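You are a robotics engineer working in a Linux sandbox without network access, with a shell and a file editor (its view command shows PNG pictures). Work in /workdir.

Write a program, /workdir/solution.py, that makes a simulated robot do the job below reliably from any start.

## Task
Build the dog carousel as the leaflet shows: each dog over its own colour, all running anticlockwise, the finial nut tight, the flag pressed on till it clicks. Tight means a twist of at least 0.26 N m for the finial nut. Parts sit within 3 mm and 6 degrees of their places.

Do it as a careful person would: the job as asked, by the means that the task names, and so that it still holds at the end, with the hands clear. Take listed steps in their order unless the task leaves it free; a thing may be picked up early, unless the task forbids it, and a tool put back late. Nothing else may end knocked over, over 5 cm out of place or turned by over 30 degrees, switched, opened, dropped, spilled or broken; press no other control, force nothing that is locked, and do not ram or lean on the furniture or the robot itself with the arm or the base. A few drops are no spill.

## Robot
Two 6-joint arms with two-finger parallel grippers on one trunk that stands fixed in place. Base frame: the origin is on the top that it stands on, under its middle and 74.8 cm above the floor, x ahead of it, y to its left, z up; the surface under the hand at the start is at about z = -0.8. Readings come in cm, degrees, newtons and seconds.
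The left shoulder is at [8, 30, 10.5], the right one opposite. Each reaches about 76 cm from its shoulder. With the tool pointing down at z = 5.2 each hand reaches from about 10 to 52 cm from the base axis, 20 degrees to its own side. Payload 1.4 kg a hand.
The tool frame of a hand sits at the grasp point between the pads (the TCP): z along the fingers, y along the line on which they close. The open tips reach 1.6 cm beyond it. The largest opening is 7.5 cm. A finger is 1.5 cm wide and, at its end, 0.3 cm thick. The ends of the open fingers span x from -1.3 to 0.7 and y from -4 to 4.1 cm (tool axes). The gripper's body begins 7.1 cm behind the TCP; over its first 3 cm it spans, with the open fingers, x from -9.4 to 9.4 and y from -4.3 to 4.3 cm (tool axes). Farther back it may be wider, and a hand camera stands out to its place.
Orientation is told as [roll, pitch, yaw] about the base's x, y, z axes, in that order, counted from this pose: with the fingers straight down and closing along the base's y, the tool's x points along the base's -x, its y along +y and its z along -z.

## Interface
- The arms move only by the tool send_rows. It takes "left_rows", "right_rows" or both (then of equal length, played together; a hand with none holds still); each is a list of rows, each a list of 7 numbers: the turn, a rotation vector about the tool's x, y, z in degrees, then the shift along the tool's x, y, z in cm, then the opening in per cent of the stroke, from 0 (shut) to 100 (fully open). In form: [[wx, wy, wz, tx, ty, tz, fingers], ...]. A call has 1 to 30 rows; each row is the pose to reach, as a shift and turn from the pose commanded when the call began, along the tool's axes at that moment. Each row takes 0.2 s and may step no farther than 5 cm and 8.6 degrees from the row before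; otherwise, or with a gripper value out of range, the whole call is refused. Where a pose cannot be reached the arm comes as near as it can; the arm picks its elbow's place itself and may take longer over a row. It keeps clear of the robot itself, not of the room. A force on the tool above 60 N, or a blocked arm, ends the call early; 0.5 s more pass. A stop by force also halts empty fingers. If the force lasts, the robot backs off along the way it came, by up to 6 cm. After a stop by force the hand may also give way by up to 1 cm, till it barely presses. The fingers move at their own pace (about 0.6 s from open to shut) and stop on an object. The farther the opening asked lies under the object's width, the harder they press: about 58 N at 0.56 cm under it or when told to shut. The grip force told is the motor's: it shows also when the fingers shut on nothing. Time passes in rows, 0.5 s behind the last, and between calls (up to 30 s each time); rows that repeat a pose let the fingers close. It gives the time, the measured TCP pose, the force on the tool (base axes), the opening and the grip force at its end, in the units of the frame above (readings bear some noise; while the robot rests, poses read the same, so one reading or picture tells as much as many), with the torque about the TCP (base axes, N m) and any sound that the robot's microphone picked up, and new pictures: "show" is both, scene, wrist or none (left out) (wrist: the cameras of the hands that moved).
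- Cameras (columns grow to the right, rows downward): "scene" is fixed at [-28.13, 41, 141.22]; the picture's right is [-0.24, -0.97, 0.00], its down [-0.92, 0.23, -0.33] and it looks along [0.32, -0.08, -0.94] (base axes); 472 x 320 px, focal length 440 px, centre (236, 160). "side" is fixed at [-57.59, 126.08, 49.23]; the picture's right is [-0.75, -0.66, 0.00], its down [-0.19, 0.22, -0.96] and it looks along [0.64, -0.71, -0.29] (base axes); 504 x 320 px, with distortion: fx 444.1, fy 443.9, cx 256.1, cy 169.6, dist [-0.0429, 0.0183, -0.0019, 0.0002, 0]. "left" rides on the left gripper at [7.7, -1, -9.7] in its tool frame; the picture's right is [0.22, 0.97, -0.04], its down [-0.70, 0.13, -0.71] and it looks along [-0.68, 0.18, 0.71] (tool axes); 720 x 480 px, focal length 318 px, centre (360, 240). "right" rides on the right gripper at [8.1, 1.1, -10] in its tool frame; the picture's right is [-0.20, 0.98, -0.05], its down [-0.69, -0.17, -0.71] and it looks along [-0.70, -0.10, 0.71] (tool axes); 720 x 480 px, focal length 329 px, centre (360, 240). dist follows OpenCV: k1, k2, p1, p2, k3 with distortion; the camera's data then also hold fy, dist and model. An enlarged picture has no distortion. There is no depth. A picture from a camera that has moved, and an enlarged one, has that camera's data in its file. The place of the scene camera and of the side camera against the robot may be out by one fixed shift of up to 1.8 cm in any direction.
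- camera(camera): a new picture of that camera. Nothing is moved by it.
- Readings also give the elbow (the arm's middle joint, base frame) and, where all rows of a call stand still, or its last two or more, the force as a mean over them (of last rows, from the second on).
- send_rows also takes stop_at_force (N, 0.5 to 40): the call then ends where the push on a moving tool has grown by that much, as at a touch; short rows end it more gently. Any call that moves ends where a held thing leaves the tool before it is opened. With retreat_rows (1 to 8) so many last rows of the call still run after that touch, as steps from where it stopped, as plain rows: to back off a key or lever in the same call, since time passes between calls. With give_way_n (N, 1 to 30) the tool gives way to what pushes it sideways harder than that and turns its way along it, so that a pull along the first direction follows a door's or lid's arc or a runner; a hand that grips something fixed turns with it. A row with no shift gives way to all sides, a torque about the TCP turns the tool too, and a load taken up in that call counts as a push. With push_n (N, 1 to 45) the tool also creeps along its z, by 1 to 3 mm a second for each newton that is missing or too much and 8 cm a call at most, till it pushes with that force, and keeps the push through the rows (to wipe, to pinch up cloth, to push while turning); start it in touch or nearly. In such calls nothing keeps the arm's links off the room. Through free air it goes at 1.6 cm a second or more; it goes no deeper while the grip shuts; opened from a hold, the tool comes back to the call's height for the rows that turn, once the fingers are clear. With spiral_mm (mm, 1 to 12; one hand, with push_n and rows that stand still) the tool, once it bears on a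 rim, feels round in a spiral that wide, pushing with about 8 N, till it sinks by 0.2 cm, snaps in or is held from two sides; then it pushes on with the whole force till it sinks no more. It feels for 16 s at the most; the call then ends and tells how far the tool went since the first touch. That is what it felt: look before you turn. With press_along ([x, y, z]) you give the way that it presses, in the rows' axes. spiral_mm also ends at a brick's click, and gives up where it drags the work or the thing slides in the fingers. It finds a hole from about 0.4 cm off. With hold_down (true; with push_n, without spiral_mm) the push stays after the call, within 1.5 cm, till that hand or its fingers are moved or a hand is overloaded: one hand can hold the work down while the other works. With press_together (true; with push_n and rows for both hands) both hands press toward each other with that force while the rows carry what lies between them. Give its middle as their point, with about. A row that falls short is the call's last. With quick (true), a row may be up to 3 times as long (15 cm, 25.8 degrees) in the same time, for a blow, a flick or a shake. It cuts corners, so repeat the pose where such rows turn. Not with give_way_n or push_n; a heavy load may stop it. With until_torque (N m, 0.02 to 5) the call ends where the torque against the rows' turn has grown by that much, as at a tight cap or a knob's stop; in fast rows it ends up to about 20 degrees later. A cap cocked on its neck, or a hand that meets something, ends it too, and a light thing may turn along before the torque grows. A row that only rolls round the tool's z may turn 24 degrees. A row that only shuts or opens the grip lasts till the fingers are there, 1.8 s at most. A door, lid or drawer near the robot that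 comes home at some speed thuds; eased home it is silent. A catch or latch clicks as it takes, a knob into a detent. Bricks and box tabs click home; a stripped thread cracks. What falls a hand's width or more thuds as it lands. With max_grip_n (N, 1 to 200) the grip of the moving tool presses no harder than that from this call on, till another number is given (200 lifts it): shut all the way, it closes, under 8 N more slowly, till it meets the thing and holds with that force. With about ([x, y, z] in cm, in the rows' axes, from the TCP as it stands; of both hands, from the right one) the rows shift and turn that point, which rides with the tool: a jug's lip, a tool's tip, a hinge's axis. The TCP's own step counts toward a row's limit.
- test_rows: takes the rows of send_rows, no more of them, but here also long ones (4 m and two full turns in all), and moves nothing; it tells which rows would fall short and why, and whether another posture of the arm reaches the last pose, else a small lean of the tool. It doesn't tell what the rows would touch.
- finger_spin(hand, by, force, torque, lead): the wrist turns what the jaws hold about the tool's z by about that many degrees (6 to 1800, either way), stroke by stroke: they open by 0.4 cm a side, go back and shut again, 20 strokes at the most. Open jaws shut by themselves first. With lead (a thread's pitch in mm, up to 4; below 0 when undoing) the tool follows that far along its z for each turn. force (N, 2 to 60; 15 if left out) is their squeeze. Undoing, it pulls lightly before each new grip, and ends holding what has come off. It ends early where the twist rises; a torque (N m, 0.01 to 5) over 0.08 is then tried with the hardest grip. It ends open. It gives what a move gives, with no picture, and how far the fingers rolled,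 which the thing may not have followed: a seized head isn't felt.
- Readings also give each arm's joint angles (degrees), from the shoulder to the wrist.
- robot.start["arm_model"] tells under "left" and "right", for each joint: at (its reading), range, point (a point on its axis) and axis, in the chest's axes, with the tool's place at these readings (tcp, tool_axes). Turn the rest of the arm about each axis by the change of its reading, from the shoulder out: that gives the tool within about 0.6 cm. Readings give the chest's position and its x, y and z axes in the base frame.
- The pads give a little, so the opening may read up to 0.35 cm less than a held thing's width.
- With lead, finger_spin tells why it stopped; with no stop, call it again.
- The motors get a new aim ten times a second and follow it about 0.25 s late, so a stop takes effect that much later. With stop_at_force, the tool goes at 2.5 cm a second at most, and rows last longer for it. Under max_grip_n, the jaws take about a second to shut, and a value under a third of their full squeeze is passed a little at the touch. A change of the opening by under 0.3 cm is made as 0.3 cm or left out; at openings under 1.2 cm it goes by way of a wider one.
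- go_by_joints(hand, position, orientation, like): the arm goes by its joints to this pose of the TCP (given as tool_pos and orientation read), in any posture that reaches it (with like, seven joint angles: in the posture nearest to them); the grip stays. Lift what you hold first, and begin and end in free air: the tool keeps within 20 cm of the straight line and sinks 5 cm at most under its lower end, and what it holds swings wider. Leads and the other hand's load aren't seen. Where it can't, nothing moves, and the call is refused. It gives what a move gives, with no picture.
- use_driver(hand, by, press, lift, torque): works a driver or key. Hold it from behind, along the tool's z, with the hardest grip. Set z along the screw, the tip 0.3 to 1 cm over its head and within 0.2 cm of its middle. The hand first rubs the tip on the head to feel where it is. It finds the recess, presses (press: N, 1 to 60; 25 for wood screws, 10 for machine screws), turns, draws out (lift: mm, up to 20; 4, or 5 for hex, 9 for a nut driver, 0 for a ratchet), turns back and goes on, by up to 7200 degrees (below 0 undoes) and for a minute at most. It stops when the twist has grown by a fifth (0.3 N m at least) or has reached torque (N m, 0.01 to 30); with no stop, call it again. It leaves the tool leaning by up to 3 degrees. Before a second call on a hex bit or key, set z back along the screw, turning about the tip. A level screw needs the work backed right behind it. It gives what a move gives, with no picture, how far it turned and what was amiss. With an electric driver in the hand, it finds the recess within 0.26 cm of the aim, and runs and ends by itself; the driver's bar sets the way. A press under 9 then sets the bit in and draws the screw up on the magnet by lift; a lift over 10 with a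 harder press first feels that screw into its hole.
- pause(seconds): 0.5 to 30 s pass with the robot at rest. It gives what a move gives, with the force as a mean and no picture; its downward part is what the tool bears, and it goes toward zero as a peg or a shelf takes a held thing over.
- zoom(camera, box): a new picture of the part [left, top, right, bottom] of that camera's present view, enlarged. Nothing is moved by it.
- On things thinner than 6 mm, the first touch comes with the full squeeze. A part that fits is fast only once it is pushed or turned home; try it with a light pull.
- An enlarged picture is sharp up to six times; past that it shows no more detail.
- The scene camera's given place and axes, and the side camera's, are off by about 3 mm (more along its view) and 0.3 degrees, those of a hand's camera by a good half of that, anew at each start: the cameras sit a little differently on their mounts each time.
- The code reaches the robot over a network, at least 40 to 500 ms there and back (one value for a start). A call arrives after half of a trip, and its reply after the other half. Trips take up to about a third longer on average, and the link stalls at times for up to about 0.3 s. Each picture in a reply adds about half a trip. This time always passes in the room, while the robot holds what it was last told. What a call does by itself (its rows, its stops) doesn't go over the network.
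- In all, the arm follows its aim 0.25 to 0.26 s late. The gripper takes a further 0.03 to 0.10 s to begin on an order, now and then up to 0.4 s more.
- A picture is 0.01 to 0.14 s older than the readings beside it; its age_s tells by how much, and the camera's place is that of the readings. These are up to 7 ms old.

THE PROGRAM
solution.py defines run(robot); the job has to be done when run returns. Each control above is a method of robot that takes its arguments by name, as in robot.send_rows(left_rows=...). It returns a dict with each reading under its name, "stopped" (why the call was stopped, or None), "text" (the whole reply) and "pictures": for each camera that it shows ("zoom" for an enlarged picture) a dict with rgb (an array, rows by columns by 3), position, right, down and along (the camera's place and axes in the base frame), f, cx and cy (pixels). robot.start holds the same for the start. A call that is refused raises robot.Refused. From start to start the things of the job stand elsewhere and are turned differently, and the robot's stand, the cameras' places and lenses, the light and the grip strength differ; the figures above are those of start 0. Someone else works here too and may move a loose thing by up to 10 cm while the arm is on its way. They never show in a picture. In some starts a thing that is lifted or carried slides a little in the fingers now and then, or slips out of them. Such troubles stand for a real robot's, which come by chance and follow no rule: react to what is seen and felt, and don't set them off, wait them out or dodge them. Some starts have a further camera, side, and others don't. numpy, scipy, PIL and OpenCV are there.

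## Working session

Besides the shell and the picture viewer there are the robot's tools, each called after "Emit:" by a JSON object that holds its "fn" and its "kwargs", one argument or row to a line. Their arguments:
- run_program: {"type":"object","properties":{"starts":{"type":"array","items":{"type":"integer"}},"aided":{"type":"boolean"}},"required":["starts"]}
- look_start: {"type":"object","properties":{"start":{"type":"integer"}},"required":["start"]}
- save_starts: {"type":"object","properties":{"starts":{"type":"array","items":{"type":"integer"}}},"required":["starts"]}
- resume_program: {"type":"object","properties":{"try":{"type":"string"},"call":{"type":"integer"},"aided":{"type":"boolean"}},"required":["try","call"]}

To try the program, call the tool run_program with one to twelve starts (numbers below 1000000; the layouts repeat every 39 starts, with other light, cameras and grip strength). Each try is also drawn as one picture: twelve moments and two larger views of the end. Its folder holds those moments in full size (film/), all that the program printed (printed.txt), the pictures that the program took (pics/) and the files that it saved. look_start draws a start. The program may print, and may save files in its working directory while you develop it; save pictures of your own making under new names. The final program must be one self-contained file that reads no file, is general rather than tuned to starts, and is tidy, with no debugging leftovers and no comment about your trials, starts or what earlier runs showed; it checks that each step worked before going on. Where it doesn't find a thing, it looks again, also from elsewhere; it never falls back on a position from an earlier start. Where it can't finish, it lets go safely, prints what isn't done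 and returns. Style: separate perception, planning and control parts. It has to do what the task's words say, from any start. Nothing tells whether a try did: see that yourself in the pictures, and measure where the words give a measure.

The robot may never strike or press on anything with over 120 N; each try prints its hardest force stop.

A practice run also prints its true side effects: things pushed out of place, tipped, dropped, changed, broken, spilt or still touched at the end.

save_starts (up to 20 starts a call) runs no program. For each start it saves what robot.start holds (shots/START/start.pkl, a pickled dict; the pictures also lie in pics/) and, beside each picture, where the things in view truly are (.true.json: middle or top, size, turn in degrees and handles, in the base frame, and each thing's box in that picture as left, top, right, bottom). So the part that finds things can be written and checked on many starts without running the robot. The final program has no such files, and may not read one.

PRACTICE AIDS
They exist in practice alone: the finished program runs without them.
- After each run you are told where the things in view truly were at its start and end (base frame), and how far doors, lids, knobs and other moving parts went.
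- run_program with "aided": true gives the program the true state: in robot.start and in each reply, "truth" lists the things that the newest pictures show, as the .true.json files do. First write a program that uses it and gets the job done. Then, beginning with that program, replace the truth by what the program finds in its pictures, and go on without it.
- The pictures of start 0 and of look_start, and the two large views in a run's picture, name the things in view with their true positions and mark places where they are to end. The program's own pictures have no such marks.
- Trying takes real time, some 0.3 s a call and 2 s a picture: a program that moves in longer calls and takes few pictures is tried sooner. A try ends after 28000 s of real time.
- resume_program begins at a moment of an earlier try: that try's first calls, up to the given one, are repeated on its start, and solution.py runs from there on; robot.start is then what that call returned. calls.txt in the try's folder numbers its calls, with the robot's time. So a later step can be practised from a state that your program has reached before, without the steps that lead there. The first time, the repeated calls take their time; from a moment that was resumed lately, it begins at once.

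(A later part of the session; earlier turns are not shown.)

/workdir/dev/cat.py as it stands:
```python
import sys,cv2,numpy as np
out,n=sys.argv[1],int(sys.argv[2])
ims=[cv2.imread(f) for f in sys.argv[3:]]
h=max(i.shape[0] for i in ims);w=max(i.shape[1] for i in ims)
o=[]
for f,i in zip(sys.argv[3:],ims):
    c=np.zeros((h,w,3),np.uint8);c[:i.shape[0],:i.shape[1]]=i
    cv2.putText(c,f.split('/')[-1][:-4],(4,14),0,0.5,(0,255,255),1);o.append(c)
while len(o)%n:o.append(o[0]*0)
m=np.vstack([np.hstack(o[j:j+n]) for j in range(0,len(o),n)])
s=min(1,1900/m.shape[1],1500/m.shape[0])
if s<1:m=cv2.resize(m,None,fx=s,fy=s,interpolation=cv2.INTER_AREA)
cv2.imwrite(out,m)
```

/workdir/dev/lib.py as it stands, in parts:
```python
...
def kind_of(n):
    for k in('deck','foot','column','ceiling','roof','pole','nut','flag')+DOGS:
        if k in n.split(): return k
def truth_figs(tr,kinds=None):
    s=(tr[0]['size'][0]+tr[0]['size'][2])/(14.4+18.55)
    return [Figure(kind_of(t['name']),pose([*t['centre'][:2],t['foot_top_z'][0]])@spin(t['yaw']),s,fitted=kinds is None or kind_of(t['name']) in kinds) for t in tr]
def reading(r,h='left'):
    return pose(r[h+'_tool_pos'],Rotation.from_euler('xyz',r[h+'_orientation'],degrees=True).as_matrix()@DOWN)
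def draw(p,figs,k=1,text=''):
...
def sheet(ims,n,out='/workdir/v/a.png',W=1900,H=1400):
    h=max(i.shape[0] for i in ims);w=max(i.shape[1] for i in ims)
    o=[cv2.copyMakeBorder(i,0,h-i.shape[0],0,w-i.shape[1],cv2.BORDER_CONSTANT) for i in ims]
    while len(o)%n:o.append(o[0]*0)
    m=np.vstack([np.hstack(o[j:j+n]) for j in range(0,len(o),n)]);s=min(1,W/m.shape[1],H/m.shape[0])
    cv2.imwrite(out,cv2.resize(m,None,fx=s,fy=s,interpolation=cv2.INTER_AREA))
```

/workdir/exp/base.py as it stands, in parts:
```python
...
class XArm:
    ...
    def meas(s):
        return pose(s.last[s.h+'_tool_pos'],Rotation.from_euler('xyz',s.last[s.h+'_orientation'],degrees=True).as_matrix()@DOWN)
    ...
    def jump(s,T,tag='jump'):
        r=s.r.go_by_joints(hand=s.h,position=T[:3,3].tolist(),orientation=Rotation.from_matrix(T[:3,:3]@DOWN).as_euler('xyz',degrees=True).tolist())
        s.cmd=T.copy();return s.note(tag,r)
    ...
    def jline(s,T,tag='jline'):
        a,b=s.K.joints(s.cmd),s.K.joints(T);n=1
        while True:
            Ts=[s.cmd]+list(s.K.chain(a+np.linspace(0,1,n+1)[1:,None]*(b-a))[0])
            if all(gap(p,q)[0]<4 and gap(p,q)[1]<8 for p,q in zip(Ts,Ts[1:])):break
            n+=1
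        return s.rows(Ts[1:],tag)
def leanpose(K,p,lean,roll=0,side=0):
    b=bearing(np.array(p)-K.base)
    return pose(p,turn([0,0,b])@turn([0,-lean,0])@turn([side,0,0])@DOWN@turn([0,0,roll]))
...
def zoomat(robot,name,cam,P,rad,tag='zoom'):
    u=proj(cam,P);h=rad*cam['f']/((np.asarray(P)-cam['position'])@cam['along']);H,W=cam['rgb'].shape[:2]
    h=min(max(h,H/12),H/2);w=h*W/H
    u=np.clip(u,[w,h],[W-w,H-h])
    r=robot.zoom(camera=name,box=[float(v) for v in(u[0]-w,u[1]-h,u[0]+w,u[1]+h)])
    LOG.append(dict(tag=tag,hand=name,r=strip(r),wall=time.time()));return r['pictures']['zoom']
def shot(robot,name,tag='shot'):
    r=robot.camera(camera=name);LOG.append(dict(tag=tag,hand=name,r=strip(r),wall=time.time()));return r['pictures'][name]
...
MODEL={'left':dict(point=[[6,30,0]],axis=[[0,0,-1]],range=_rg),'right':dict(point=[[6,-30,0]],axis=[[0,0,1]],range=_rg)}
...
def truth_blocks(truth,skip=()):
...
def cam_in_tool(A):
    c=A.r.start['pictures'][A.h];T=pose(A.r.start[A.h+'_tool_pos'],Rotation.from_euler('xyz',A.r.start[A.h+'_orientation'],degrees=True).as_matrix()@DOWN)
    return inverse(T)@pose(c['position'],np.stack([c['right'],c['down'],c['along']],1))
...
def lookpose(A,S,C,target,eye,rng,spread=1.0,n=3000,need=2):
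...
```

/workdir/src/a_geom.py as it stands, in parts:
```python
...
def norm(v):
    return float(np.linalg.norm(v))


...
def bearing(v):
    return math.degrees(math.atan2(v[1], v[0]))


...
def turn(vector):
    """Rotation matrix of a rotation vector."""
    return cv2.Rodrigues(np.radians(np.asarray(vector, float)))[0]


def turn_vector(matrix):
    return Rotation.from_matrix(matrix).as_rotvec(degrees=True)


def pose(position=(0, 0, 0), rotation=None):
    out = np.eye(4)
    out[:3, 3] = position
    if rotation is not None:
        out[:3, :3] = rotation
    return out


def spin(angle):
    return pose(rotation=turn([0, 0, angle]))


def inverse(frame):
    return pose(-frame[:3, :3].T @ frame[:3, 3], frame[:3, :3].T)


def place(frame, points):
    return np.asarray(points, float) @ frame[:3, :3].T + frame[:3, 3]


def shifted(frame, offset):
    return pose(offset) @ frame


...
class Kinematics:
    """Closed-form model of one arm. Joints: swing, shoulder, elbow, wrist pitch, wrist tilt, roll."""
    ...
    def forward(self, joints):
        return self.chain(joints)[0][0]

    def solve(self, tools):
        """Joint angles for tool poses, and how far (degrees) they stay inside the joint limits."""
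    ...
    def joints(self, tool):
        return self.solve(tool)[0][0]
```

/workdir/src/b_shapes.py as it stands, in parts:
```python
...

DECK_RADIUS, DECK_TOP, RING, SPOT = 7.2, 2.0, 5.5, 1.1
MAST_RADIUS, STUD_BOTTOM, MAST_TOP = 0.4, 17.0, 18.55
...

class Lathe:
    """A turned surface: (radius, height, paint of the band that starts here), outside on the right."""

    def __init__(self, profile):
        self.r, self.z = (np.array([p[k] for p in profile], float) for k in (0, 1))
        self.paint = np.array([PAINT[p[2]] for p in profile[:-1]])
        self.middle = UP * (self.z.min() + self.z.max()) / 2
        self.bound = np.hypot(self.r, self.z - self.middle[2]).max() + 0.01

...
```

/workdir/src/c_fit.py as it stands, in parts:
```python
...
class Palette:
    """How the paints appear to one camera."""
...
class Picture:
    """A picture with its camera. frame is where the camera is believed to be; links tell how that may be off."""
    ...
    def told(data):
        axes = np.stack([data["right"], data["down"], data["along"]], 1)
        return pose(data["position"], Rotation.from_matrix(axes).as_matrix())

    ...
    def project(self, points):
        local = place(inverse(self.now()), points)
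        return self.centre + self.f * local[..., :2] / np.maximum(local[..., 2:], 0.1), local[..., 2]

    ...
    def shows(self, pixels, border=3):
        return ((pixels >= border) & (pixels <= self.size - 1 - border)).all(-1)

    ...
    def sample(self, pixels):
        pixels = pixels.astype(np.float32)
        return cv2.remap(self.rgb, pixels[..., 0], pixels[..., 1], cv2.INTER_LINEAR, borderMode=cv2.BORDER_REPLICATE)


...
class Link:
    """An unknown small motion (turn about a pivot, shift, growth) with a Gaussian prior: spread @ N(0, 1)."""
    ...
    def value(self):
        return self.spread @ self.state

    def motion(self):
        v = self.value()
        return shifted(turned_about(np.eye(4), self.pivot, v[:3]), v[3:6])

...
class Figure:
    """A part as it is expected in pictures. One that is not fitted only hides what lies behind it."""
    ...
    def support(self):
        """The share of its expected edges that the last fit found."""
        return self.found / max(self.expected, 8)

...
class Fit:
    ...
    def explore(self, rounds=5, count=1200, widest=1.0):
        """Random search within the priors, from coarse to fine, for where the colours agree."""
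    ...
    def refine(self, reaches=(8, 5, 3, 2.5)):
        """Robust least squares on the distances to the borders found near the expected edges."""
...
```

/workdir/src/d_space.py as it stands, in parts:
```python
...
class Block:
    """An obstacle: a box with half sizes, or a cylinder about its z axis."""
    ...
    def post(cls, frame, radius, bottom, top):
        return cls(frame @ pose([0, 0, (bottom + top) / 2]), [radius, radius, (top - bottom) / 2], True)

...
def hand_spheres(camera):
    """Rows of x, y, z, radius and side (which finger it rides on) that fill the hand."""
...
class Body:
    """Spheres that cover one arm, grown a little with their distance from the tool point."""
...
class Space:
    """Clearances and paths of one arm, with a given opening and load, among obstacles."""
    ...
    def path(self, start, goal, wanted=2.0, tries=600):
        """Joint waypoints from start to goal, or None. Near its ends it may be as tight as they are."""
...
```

View /workdir/v/a.png

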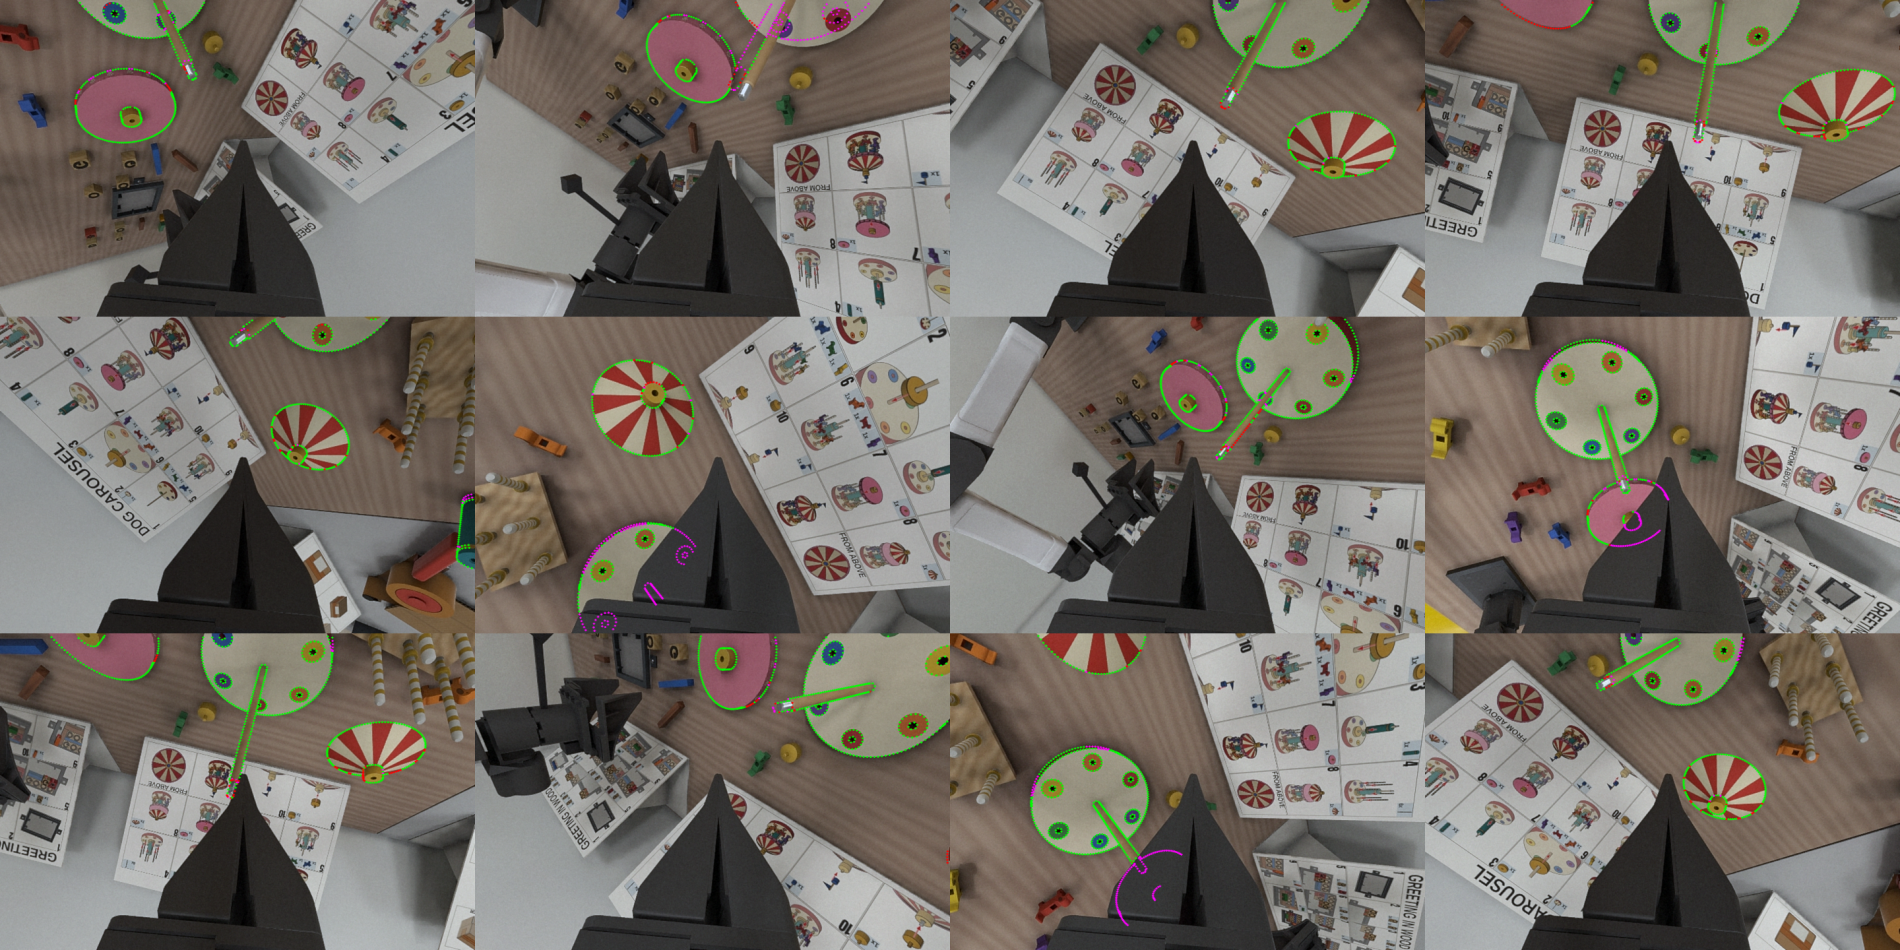

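```bash
cd /workdir; cat > dev/t5.py <<'E'
exec(open('dev/lib.py').read())
L=pickle.load(open('runs/007_start2/log.pkl','rb'))
tr=json.load(open('shots/2/pics/000_scene.true.json'))['things']
pal=Palette();pal.gain=np.float32([1,1.07,1.17]);ims=[];out=[];K=Kinematics(MODEL['left'])
for e in L:
    if 'cmd' in e: T=reading(e['r'])
    if e['tag']=='calpic':
        figs=truth_figs(tr,('deck','ceiling','roof','column','foot'));figs[0].frame=figs[0].frame@spin(-90)
        lk=Link(T[:3,3],[10,10,10,3,3,3]);p=Picture(e['r']['pictures']['left'],pal,links=[lk])
        lk.state=np.array([-.05,.55,.45,-.1,.4,-.2])
        C=inverse(T)@p.frame
        F=Fit([p],figs).explore(widest=.2).refine((12,8,5,3,2.5))
        if figs[0].found>150 and figs[0].support()>.6: out.append((T,lk.value()[:6],F.information/np.outer(lk.spread.diagonal(),lk.spread.diagonal())))
pickle.dump((out,C),open('dev/cal2.pkl','wb'))
H=hand_spheres(C[:3,3])[:-10];im=draw(p,figs);u,d=p.project(place(lk.motion()@T,H[:,:3]))
for a,b,r in zip(u,d,H[:,3]):
    if b>1: cv2.circle(im,tuple(a.astype(int)),int(r*p.f/b),(255,255,0),1)
cv2.imwrite('v/a.png',im)
E
python3 dev/t5.py
cat > dev/t6.py <<'E'
exec(open('dev/lib.py').read())
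out,C=pickle.load(open('dev/cal2.pkl','rb'));K=Kinematics(MODEL['left']);print(len(out))
def model(x,T,use):
    x=x*use
    return pose(x[15:18],turn(x[12:15]))@K.forward(K.joints(T)+x[:6])@pose(x[9:12],turn(x[6:9]))
def res(x,use,show=False):
    R=[x/np.array([5]*6+[3,3,3,1,1,1]*2)]
    for T,v,I in out:
        M=model(x,T,use);d=np.r_[turn_vector(M[:3,:3]@T[:3,:3].T),M[:3,3]-T[:3,3]]-v
        if show:print(np.round(K.joints(T)),d)
        Cv=np.linalg.inv(I)+np.diag([.1]*3+[.05]*3)**2
        R.append(np.linalg.solve(np.linalg.cholesky(Cv),d))
    return np.concatenate(R)
for name,use in dict(j=[1]*6+[0]*12,jt=[1]*6+[0]*3+[1]*3+[0]*6,jT=[1]*12+[0]*6,jtb=[1]*6+[0]*3+[1]*3+[0]*3+[1]*3,all=[1]*18).items():
    r=optimize.least_squares(res,np.zeros(18),args=(np.array(use),));print(name,round(2*r.cost),r.x)
res(r.x,np.array(use),True)
E
python3 dev/t6.py
```

```text
16
j 1357 [-2.38  0.06  0.84  2.9  -2.56  4.14  0.    0.    0.    0.    0.    0.    0.    0.    0.    0.    0.    0.  ]
jt 1296 [-2.32  0.08  1.19  2.53 -2.56  4.19 -0.   -0.   -0.   -0.01  0.06 -0.2   0.    0.    0.    0.    0.    0.  ]
jT 1216 [-2.19  0.17  1.07  2.62 -2.3   3.16  0.33  0.17 -1.13 -0.03 -0.01 -0.22  0.    0.    0.    0.    0.    0.  ]
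jtb 247 [-0.42  0.36 -0.56  4.02 -2.23  5.97 -0.   -0.   -0.    0.03 -0.15 -0.27  0.    0.   -0.    1.01  0.94 -0.69]
all 156 [-1.52  0.61 -0.37  3.98 -2.79  4.9   0.13 -0.3  -1.62  0.04 -0.2  -0.29  0.42 -0.72 -1.43  0.77  1.5  -0.94]
[ 46.   1.  80.  68. 102.  59.] [-0.14 -0.07  0.17  0.04 -0.03  0.01]
[ 54.   9.  71.  76. 108.  48.] [-0.18  0.1  -0.08 -0.06  0.03  0.02]
[ 24.  -5.  80.  85.  55. -16.] [ 0.02  0.18  0.04  0.07 -0.02  0.05]
[ 53.  13.  66.  84. 106. -57.] [ 0.12 -0.18 -0.28 -0.   -0.03  0.03]
[ 62.  -3.  84.  75. 113.  55.] [ 0.12  0.7  -0.03  0.21 -0.05  0.09]
[21. 13. 73. 71. 50. 21.] [ 0.12 -0.17  0.05 -0.01 -0.09  0.07]
[ 56.   2.  86.  70. 125. -71.] [-0.23 -0.12 -0.05 -0.08  0.12  0.05]
[32. -6. 83. 79. 90. 59.] [-0.15 -0.38  0.43 -0.16  0.03 -0.13]
[36. -7. 94. 68. 73. 75.] [-0.09  0.88 -0.2   0.21 -0.06  0.09]
[22. -1. 86. 70. 65. 12.] [ 0.2   0.28  0.25  0.1  -0.02  0.11]
[ 66.   4.  86.  72. 132. -16.] [ 0.27  0.12 -0.36  0.02 -0.02  0.05]
[34. 15. 66. 76. 69. 19.] [ 0.03  0.29  0.09  0.15 -0.01  0.02]
[ 44.   1.  82.  76. 113. 111.] [ 0.03 -0.17  0.13 -0.02  0.02 -0.12]
[36.  5. 75. 77. 56. 16.] [-0.11  0.05 -0.03  0.06  0.04 -0.05]
[24. -9. 91. 77. 66. 71.] [ 0.02 -0.33  0.12 -0.12  0.05 -0.02]
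[ 51.  10.  72.  83. 113. -54.] [ 0.21 -0.1  -0.23 -0.04 -0.    0.05]
```

View /workdir/v/a.png

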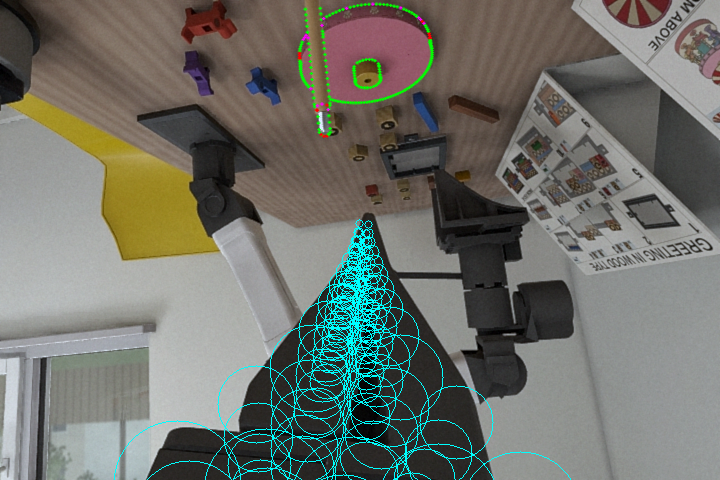

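```bash
cd /workdir; cat > dev/t7.py <<'E'
exec(open('dev/lib.py').read())
D={}
for f in glob.glob('shots/*/pics/000_scene.true.json'):
    tr=json.load(open(f))['things'];s=(tr[0]['size'][0]+tr[0]['size'][2])/(14.4+18.55)
    for t in tr: D.setdefault(kind_of(t['name']),[]).append(np.r_[t['size'],t['foot_top_z'][0]-tr[0]['foot_top_z'][0]]/s)
    P=np.array([t['centre'] for t in tr if 'pole' in t['name']])
    if len(P)==6: D.setdefault('pitch',[]).append([norm(P[0]-P[2])/2/s,norm(P[0]-P[3])/s])
for k,v in D.items(): print(k,np.round(np.mean(v,0),3).tolist(),np.round(np.std(v,0),3).tolist())
E
python3 dev/t7.py
cat > exp/e3.py <<'E'
def main(robot):
    A=XArm(robot,'left');K=A.K;tr=robot.start['truth'];C=cam_in_tool(A);rng=np.random.default_rng(1)
    B=truth_blocks(tr)+[Block(pose([68,0,10]),[15,60,20]),Block.post(pose([42.5,-1,0]),2,-1,2)]
    S=Space(Body(K,C[:3,3]),B,-0.9,7.5)
    dq=np.array([-.42,.36,-.56,4.02,-2.23,5.97]);db=np.array([1,.94,-.5])
    toread=lambda T:K.forward(K.joints(shifted(T,-db))-dq)
    cur=[leanpose(K,[38,32,20],25)];A.jump(toread(cur[0]))
    def look(t,e,rads,spread=.7):
        T=lookpose(A,S,C,t,np.array(t)+e,rng,spread,need=1.,n=20000)
        if T is None: T=lookpose(A,S,C,t,np.array(t)+e,rng,2,need=1.,n=20000)
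        if T is None: print('no look',t);return
        p=S.path(K.joints(cur[0]),K.joints(T),1.2)
        if p is None: print('no path',t);return
        for q in p[1:]:A.jline(toread(K.forward(q)),'travel')
        cur[0]=T
        c=dict(shot(robot,'left','look'));W=shifted(K.forward(K.joints(A.meas())+dq),db)@C
        c.update(position=W[:3,3],right=W[:3,0],down=W[:3,1],along=W[:3,2])
        for dz,r in rads: zoomat(robot,'left',c,np.array(t)+[0,0,dz],r,'close')
    look([13.5,4.4,.6],[-9,5,9],[(0,3)])
    look([13.5,4.4,.6],[0,3,15],[(0,3)])
    look([9.4,10.2,-.4],[4,6,13],[(0,3.5)])
    look([19.7,-5.4,.6],[0,12,6],[(0,3)])
    look([31.5,4.7,1],[-14,2,8],[(0,7)])
    look([31.5,4.7,17.3],[-9,8,1],[(0,2)])
    look([31.5,4.7,17.3],[-7,6,8],[(0,2)])
    look([42.5,-1,.5],[-1,12,6],[(0,3)])
    look([42.6,25.2,1.6],[-12,9,6],[(0,6.5)])
    look([32.6,-16.2,2],[-6,5,14],[(0,3)])
    look([21.4,38.2,3.9],[6,-13,6],[(0,7)])
    look([25.8,21.1,5.5],[6,11,2],[(-2,3.5),(4,3)])
    look([22.1,21.7,5.5],[-3,12,2],[(-2,3.5),(4,3)])
    look([15.5,27,0],[-8,3,9],[(0,3.5)])
E
cat src/a_geom.py src/d_space.py exp/base.py exp/e3.py > solution.py
```

```text
deck [14.414, 14.414, 18.536, 0.0] [0.017, 0.017, 0.017, 0.0]
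foot [4.802, 4.802, 0.963, 0.0] [0.027, 0.027, 0.03, 0.0]
column [3.272, 3.272, 9.225, 0.0] [0.032, 0.032, 0.028, 0.0]
ceiling [14.506, 14.506, 3.08, 0.0] [0.024, 0.024, 0.028, 0.0]
roof [13.445, 13.445, 4.741, 0.0] [0.028, 0.028, 0.028, 0.0]
pole [1.156, 1.156, 11.339, 0.485] [0.028, 0.028, 0.035, 0.036]
red [4.699, 1.155, 2.883, 0.0] [0.028, 0.029, 0.025, 0.0]
orange [4.699, 1.155, 2.883, 0.0] [0.028, 0.029, 0.025, 0.0]
yellow [4.699, 1.155, 2.883, 0.0] [0.028, 0.029, 0.025, 0.0]
green [4.699, 1.155, 2.883, 0.0] [0.028, 0.029, 0.025, 0.0]
blue [4.699, 1.155, 2.883, 0.0] [0.028, 0.029, 0.025, 0.0]
pitch [3.645, 3.65] [0.028, 0.042]
purple [4.736, 1.108, 2.922, 0.0] [0.0, 0.0, 0.0, 0.0]
nut [2.721, 2.721, 2.519, 0.0] [0.0, 0.0, 0.0, 0.0]
flag [3.023, 1.511, 4.031, -0.605] [0.0, 0.0, 0.0, 0.0]
```

Emit:
{"fn": "run_program", "kwargs": {
  "starts": [2],
  "aided": true
}}

```text
start 2: the program ran to its end; ended at 79 s after 56 calls; force stops 0; side effects: none; picture: runs/010_start2/film.png
truly, at the start (base frame, cm): carousel deck middle [31.5, 4.7, 8.7], turned 96.0 degrees; column foot middle [9.4, 10.2, -0.4], turned 53.0 degrees; carousel column middle [21.4, 38.2, 3.9], turned -102.0 degrees; carousel ceiling middle [32.6, -16.2, 0.7], turned -75.0 degrees; striped carousel roof middle [42.6, 25.2, 1.6], turned -79.0 degrees; carousel pole middle [22.1, 21.7, 5.5], turned 140.0 degrees; red card dog middle [19.7, -5.4, 0.6], turned 1.0 degrees; carousel pole middle [21.5, 18.0, 5.5], turned -18.0 degrees; orange card dog middle [29.2, 24.9, 0.6], turned 129.0 degrees; carousel pole middle [20.8, 14.3, 5.5], turned -163.0 degrees; yellow card dog middle [13.5, 4.4, 0.6], turned 61.0 degrees; carousel pole middle [25.8, 21.1, 5.5], turned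 -177.0 degrees; green card dog middle [46.1, -6.5, 0.6], turned 165.0 degrees; carousel pole middle [25.2, 17.4, 5.5], turned -66.0 degrees; blue card dog middle [20.4, -16.0, 0.6], turned 107.0 degrees; carousel pole middle [24.5, 13.7, 5.5], turned 118.0 degrees
truly, at the end (base frame, cm): carousel deck middle [31.5, 4.7, 8.7], turned 96.0 degrees; column foot middle [9.4, 10.2, -0.4], turned 53.0 degrees; carousel column middle [21.4, 38.2, 3.9], turned -102.0 degrees; carousel ceiling middle [32.6, -16.2, 0.7], turned -75.0 degrees; striped carousel roof middle [42.6, 25.2, 1.6], turned -79.0 degrees; carousel pole middle [22.1, 21.7, 5.5], turned 140.0 degrees; red card dog middle [19.7, -5.4, 0.6], turned 1.0 degrees; carousel pole middle [21.5, 18.0, 5.5], turned -18.0 degrees; orange card dog middle [29.2, 24.9, 0.6], turned 129.0 degrees; carousel pole middle [20.8, 14.3, 5.5], turned -163.0 degrees; yellow card dog middle [13.5, 4.4, 0.6], turned 61.0 degrees; carousel pole middle [25.8, 21.1, 5.5], turned -177.0 degrees; green card dog middle [46.1, -6.5, 0.6], turned 165.0 degrees; carousel pole middle [25.2, 17.4, 5.5], turned -66.0 degrees; blue card dog middle [20.4, -16.0, 0.6], turned 107.0 degrees; carousel pole middle [24.5, 13.7, 5.5], turned 118.0 degrees
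no look [15.5, 27, 0]
wall 73.28117442131042
```

```bash
cd /workdir; d=$(ls -d runs/* | tail -1); python3 dev/cat.py v/a.png 4 $d/pics/*zoom.png
```

```text
(no output)
```

View /workdir/v/a.png

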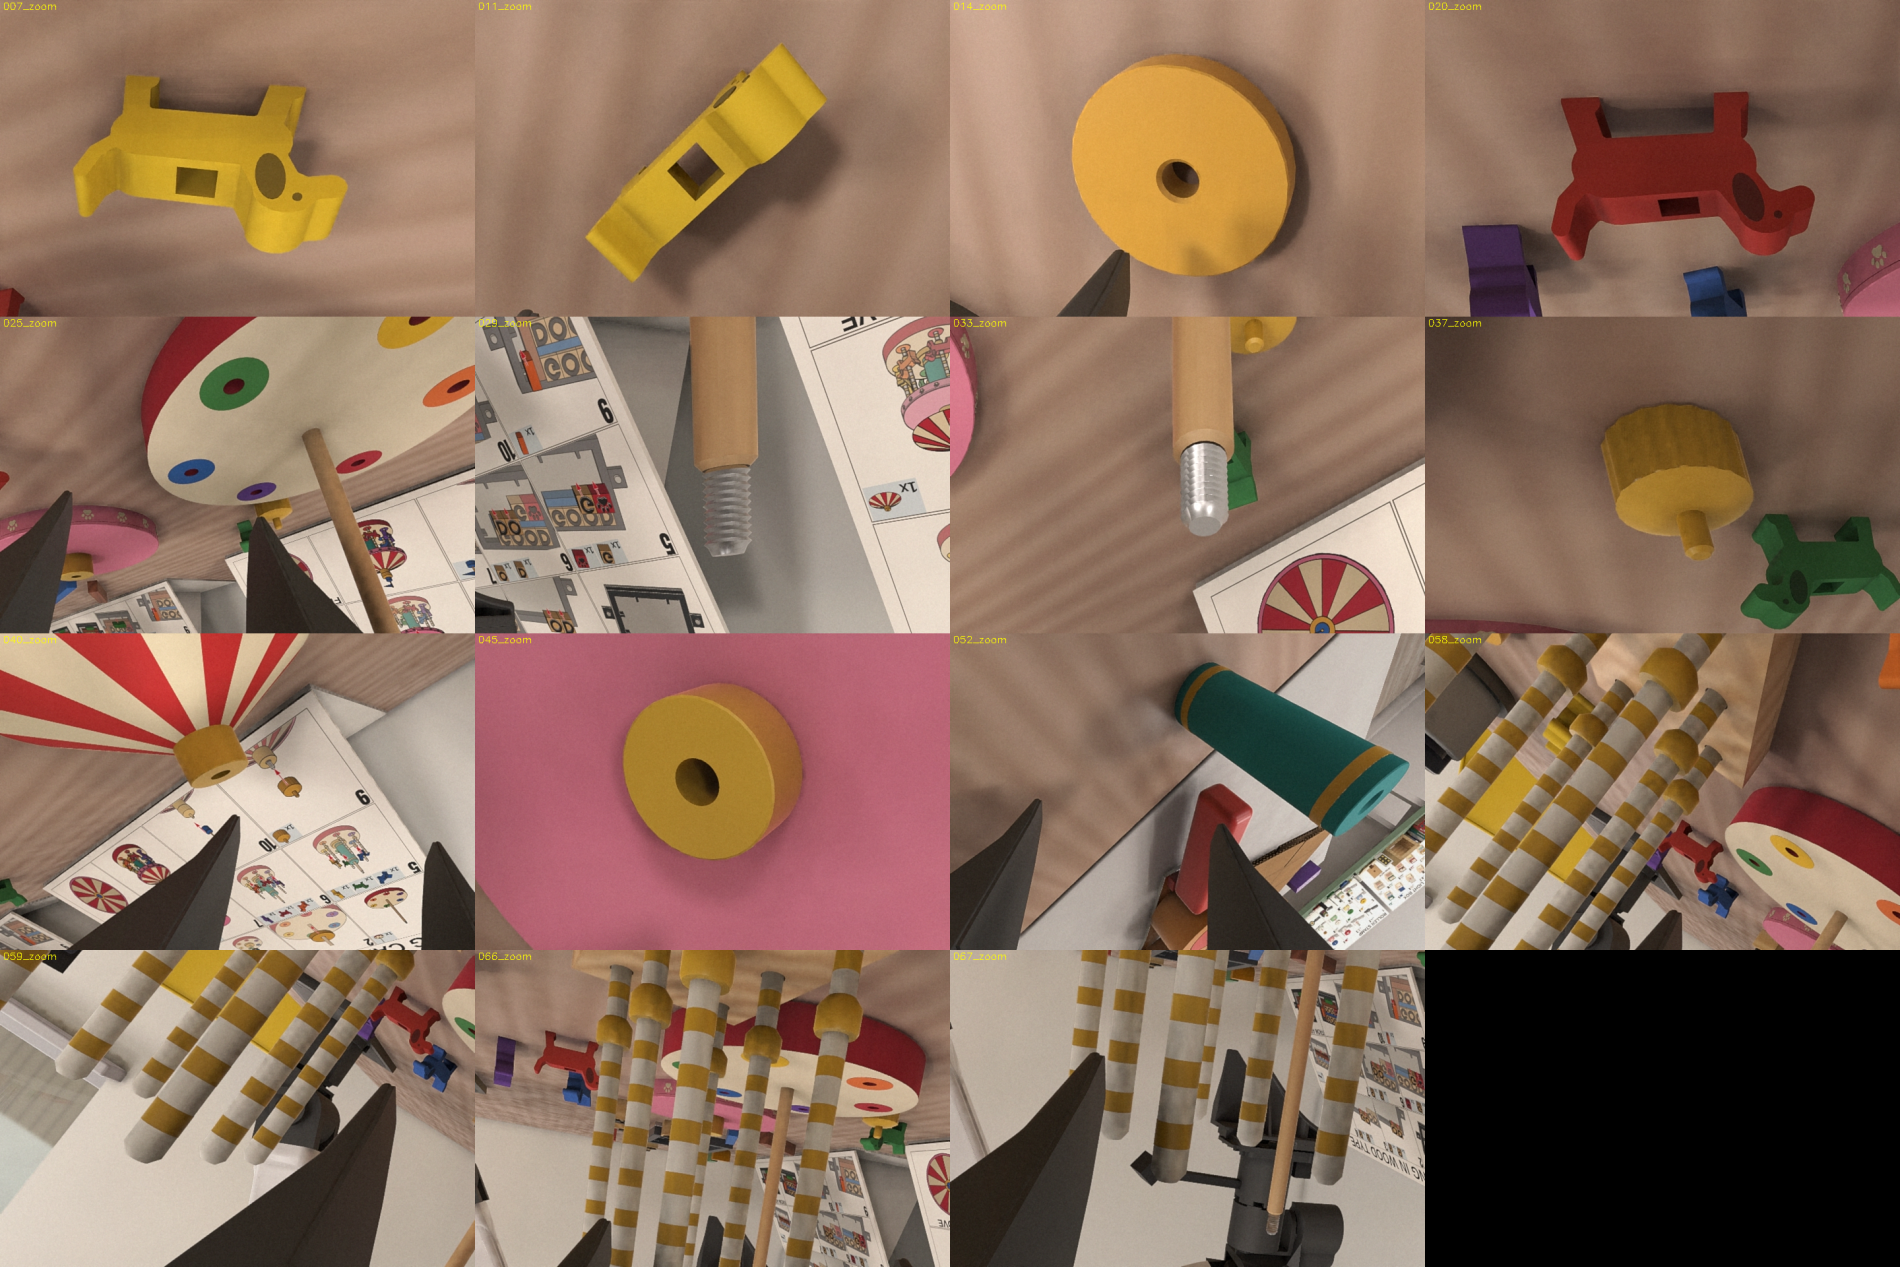

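```bash
cd /workdir; python3 - <<'E'
p='src/b_shapes.py';s=open(p).read()
a=s.index('DECK_RADIUS, DECK_TOP');b=s.index('class Lathe')
s=s[:a]+'''DECK_RADIUS, DECK_TOP, RING, SPOT = 7.5, 2.0, 5.7, 1.15
MAST_RADIUS, STUD_BOTTOM, MAST_TOP = 0.4, 18.1, 19.3
FOOT_RADIUS, FOOT_HEIGHT = 2.5, 1.0
COLUMN_RADIUS, COLUMN_HEIGHT = 1.7, 9.6
POLE_RADIUS, POLE_LENGTH, POLE_DEPTH, BEAD_BOTTOM, BEAD_TOP = 0.3, 11.8, 1.5, 2.8, 3.6
CEILING_RADIUS, CEILING_SEAT, CEILING_TOP, KNOB_RADIUS, KNOB_TOP = 7.5, 1.2, 1.6, 1.5, 3.2
ROOF_RADIUS, HUB_RADIUS, HUB_BOTTOM, HUB_TOP = 7.0, 1.3, 3.3, 4.93
NUT_RADIUS, NUT_SIDE, NUT_SHOULDER, NUT_TOP = 1.38, 1.6, 1.6, 2.6
CAP_RADIUS, CAP_HEIGHT, FLAG_TOP = 0.8, 1.5, 4.2
DOG_HALF = 0.6
DOG_OUTLINE = [(-1.85, 0), (-1.1, 0), (-0.9, 0.85), (0.8, 0.85), (0.85, 0), (1.55, 0), (1.5, 1.9), (2.45, 2.1), (2.3, 2.55), (1.4, 3.0), (0.7, 2.1), (-1.5, 2.0), (-2.3, 2.8), (-2.45, 2.6), (-1.7, 1.4), (-1.5, .9)]


'''+s[b:]
open(p,'w').write(s)
p='dev/lib.py';s=open(p).read().replace('(14.4+18.55)','(15+19.3)');open(p,'w').write(s)
E
cat > dev/t8.py <<'E'
exec(open('dev/lib.py').read())
L=pickle.load(open('runs/010_start2/log.pkl','rb'));L9=pickle.load(open('runs/009_start2/log.pkl','rb'))
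tr=json.load(open('shots/2/pics/000_scene.true.json'))['things']
pal=Palette();pal.gain=np.float32([1,1.07,1.17]);K=Kinematics(MODEL['left'])
dq=np.array([-.42,.36,-.56,4.02,-2.23,5.97]);db=np.array([1,.94,-.5]);V=[]
for e in L+L9:
    if 'cmd' in e: T=reading(e['r']);W=shifted(K.forward(K.joints(T)+dq),db)
    if e['tag']=='look': V.append((T,W,[e['r']['pictures']['left']]))
    if e['tag']=='close': V[-1][2].append(e['r']['pictures']['zoom'])
out=[];ims=[]
for i,(T,W,ds) in enumerate(V):
    figs=truth_figs(tr);figs[0].frame=figs[0].frame@spin(-90)
    lk=Link(W[:3,3],[1,1,1,.4,.4,.4]);ps=[Picture(d,pal,W@inverse(T)@Picture.told(d),[lk]) for d in ds]
    F=Fit(ps[:1],figs).explore().refine((12,8,5,3,2.5))
    print(i,np.round(K.joints(T)),lk.value()[:6],' '.join(f'{f.kind[:3]}{f.found}/{f.expected}' for f in figs if f.expected>20 and f.kind!='pole'))
    out.append((ps[0].now(),ds));ims.append(draw(ps[0],figs,text=str(i)))
pickle.dump(out,open('dev/close.pkl','wb'));sheet(ims[:13]+ims[-3:],4)
E
python3 dev/t8.py
```

```text
0 [ 80. -14. 134.  23. 103.  29.] [-0.05  0.26 -0.24  0.17  0.56 -0.23] dec197/386 cei156/179 red40/54 yel32/90 gre0/50 blu10/43
1 [ 75.  26.  90.  68.  92. -11.] [-0.38  0.1  -0.15  0.16  0.18 -0.18] dec177/183 cei10/68 red41/58 yel60/78 blu61/63
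2 [ 75.   6. 119.  53.  85. -25.] [ 0.19  1.11 -0.28  0.19  0.5   0.15] dec85/133 foo83/88 cei0/22 red14/57 yel43/58
3 [ 71.  -2. 132.  -3.  99. -25.] [-0.14  0.6  -0.36 -0.33  0.59 -0.29] dec99/102 cei157/180 red34/93 blu19/39
4 [ 68.   6. 117.  25. 113.   2.] [ 0.4   0.61 -0.23 -0.26  0.27 -0.18] dec388/433 cei37/183 red38/79 gre4/44 blu23/40
5 [ 55. -25. 124.  13.  93. -20.] [ 0.08 -0.02  0.21 -0.57  0.2  -0.17] dec34/45
6 [ 50.   6.  80.  58.  93. -10.] [ 0.14  0.23  0.01 -0.48  0.02  0.26] dec50/52 cei156/167
7 [ 39.  19. 107.   1.  82. -47.] [-0.39  0.33 -0.24 -0.45  0.03 -0.22] cei88/114 gre39/66
8 [  9. -22. 152. -16.  94. -44.] [-1.23 -0.68 -0.35 -0.5  -0.12 -0.01] roo107/120
9 [50. 48. 50. 70. 85. 60.] [-0.06 -0.63  0.08  0.1   0.16 -0.03] dec163/229 cei148/170 gre28/44
10 [  0.  19. 109.  73. 121.  48.] [ 3.31  1.05  0.09  0.8  -0.38 -0.27] col123/202
11 [  4.  19. 104.  76.  45. -92.] [-0.08  0.14 -0.27  0.34  0.01  0.05] dec366/464 cei111/138 roo9/59 red41/59 yel14/21 gre0/57 blu35/46
12 [-14. -32. 143.  62.  31. -91.] [-0.84 -0.09 -0.24  0.21  0.09 -0.18] dec268/349 cei33/47 roo5/34 red35/60 yel17/34 gre30/53 blu21/28
13 [ 63.   1. 136. -10.  78. -18.] [-0.13  1.07 -0.67 -0.18  0.55 -0.23] dec105/116 cei112/180 red45/107 blu16/28
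14 [ 76.  12. 113.  21.  91.  -2.] [ 0.19 -0.35 -0.18 -0.03  0.77 -0.29] cei100/179 red21/82 blu41/49
15 [28. 21. 71. 81. 72. 37.] [0.33 0.08 0.3  0.27 0.04 0.16] dec376/390 cei45/96 roo53/163 ora22/32 gre35/50
16 [ 40. -25. 126.  14.  83.   5.] [-0.38  0.2  -0.39 -0.36  0.31 -0.06] dec58/71
17 [ 35.  18. 112.  -1.  70. -45.] [-0.4   0.28 -0.02 -0.22  0.47 -0.09] dec87/100 cei97/135 gre33/64
18 [ 10. -21. 166. -38.  88. -47.] [-0.7   0.49 -0.59 -0.15 -0.21 -0.03] dec8/27 roo115/149 gre24/60
19 [ 20.  19.  94.  55.  95. -47.] [-0.06 -0.61  0.34 -0.04 -0.17  0.28] dec105/185 cei0/69 roo141/165 gre0/57
20 [ 60.  15. 121. -21.  89.  27.] [ 0.57  0.32 -0.71 -0.24  0.7  -0.09] cei154/181 gre19/39
21 [  1.  17. 114.  72. 134.  56.] [ 2.36 -0.38  0.15  0.67 -0.18 -0.12] col106/184
22 [-17.  12. 103.  79.  88.  -3.] [ 0.24 -0.66  0.11  0.72 -0.16  0.44] col112/159 roo77/155 ora57/61
23 [ -4.  22. 105.  82.  34. -89.] [-0.23  0.03 -0.44  0.36  0.1   0.03] dec340/467 cei103/142 roo9/68 red17/26 ora1/22 gre23/58 blu25/40
24 [ -1.  16. 116.  76.  86. -22.] [ 0.56 -0.52  0.39  0.63 -0.03  0.19] dec51/85 col120/191 ora47/67
25 [-18.  -5. 121.  81.  99.  97.] [ 1.8   1.41 -0.41  1.17 -0.36  0.21] col118/176
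```

View /workdir/v/a.png

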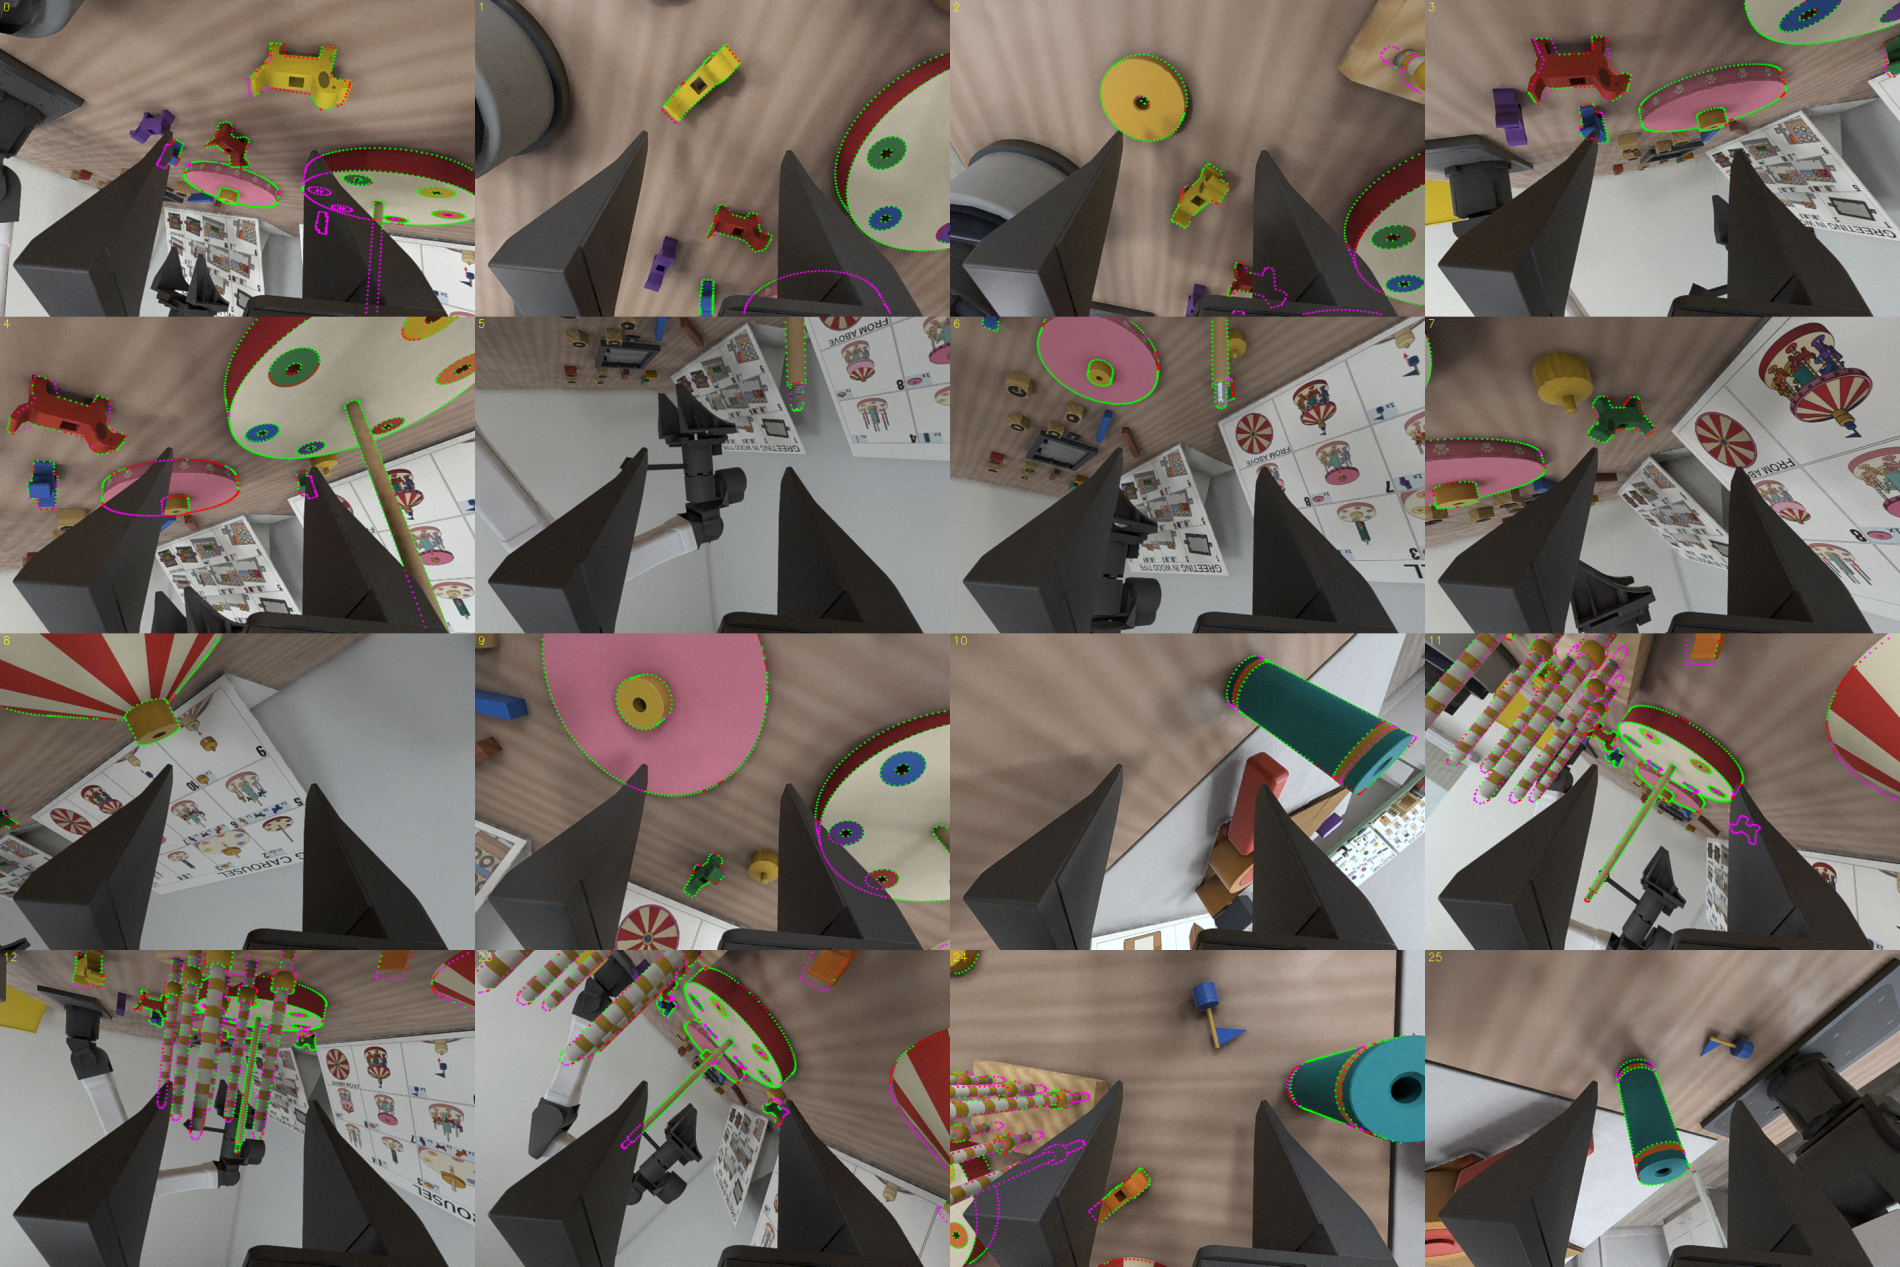

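```bash
cd /workdir; cat >> dev/lib.py <<'E'
def rect(ps,F,s,xr,zr,S,y=0,g=.5):
    xx,zz=np.meshgrid(np.arange(xr[0],xr[1],1/S),np.arange(zr[1],zr[0],-1/S))
    im=np.zeros(xx.shape+(3,),np.uint8)
    for p in ps:
        u=p.project(place(F,np.stack([xx,0*xx+y,zz],-1)*s))[0];m=p.shows(u,0)
        im[m]=np.clip(255*(p.sample(u)[...,::-1]/255)**.75,0,255)[m]
    for x in np.arange(np.ceil(xr[0]/g)*g,xr[1],g):
        for z in np.arange(np.ceil(zr[0]/g)*g,zr[1],g):
            cv2.circle(im,(int(round((x-xr[0])*S)),int(round((zr[1]-z)*S))),2 if x%1==0 and z%1==0 else 1,(255,255,0),-1)
            if x==0 and z%1==0: cv2.putText(im,f'{z:g}',(0,int((zr[1]-z)*S)+4),0,.45,(0,0,0),1)
        if x%1==0: cv2.putText(im,f'{x:g}',(int((x-xr[0])*S)-6,12),0,.45,(0,0,0),1)
    return im
E
cat > dev/t9.py <<'E'
exec(open('dev/lib.py').read())
V=pickle.load(open('dev/close.pkl','rb'));tr=json.load(open('shots/2/pics/000_scene.true.json'))['things']
pal=Palette();pal.gain=np.float32([1,1.07,1.17]);figs=truth_figs(tr);s=figs[0].scale
P=lambda i:[Picture(d,pal,V[i][0]) for d in V[i][1]]
def face(F,i): return pose(F[:3,3])@spin(bearing(V[i][0][:3,3]-F[:3,3])+90)
def fitone(kind,F,idx,sp):
    f=Figure(kind,F,s,[Link(F[:3,3],sp)]);Fit([P(i)[-1] for i in idx],[f]).explore().refine((15,8,5,3,3));print(kind,f.links[0].value(),f.found,f.expected);return f.now()
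dog=fitone('red',figs[6].frame,[3],[0,0,1,.3,.2,0])
nut=fitone('nut',pose([42.5,-1,-.9]),[7],[0,0,0,1,1,0])
a=rect(P(3),dog,s,(-2.8,2.8),(-.3,3.3),170,.6)
b=rect(P(7),face(nut,7),s,(-1.8,1.8),(-.8,3),160)
c=rect(P(5),face(figs[0].frame,5),s,(-1,1),(16,19.8),160)
row1=np.hstack([x[:608] for x in(a,b,c)])
r=[rect(P(i),face(figs[k].frame,i),s,(-1.1,1.1),(0.5,12.2),66) for i,k in((11,11),(11,13),(11,15),(11,5),(11,7),(12,5),(12,7),(12,9),(12,11))]
r.append(rect(P(10),face(figs[2].frame,10),s,(-2.5,2.5),(-1,10.7),66))
row2=np.hstack([x[:770] for x in r])
sheet([row1,row2],1)
E
python3 dev/t9.py
```

```text
red [ 0.    0.    0.96 -0.12  0.07  0.    0.  ] 82 239
nut [ 0.    0.    0.   -0.04 -1.13  0.    0.  ] 75 147
```

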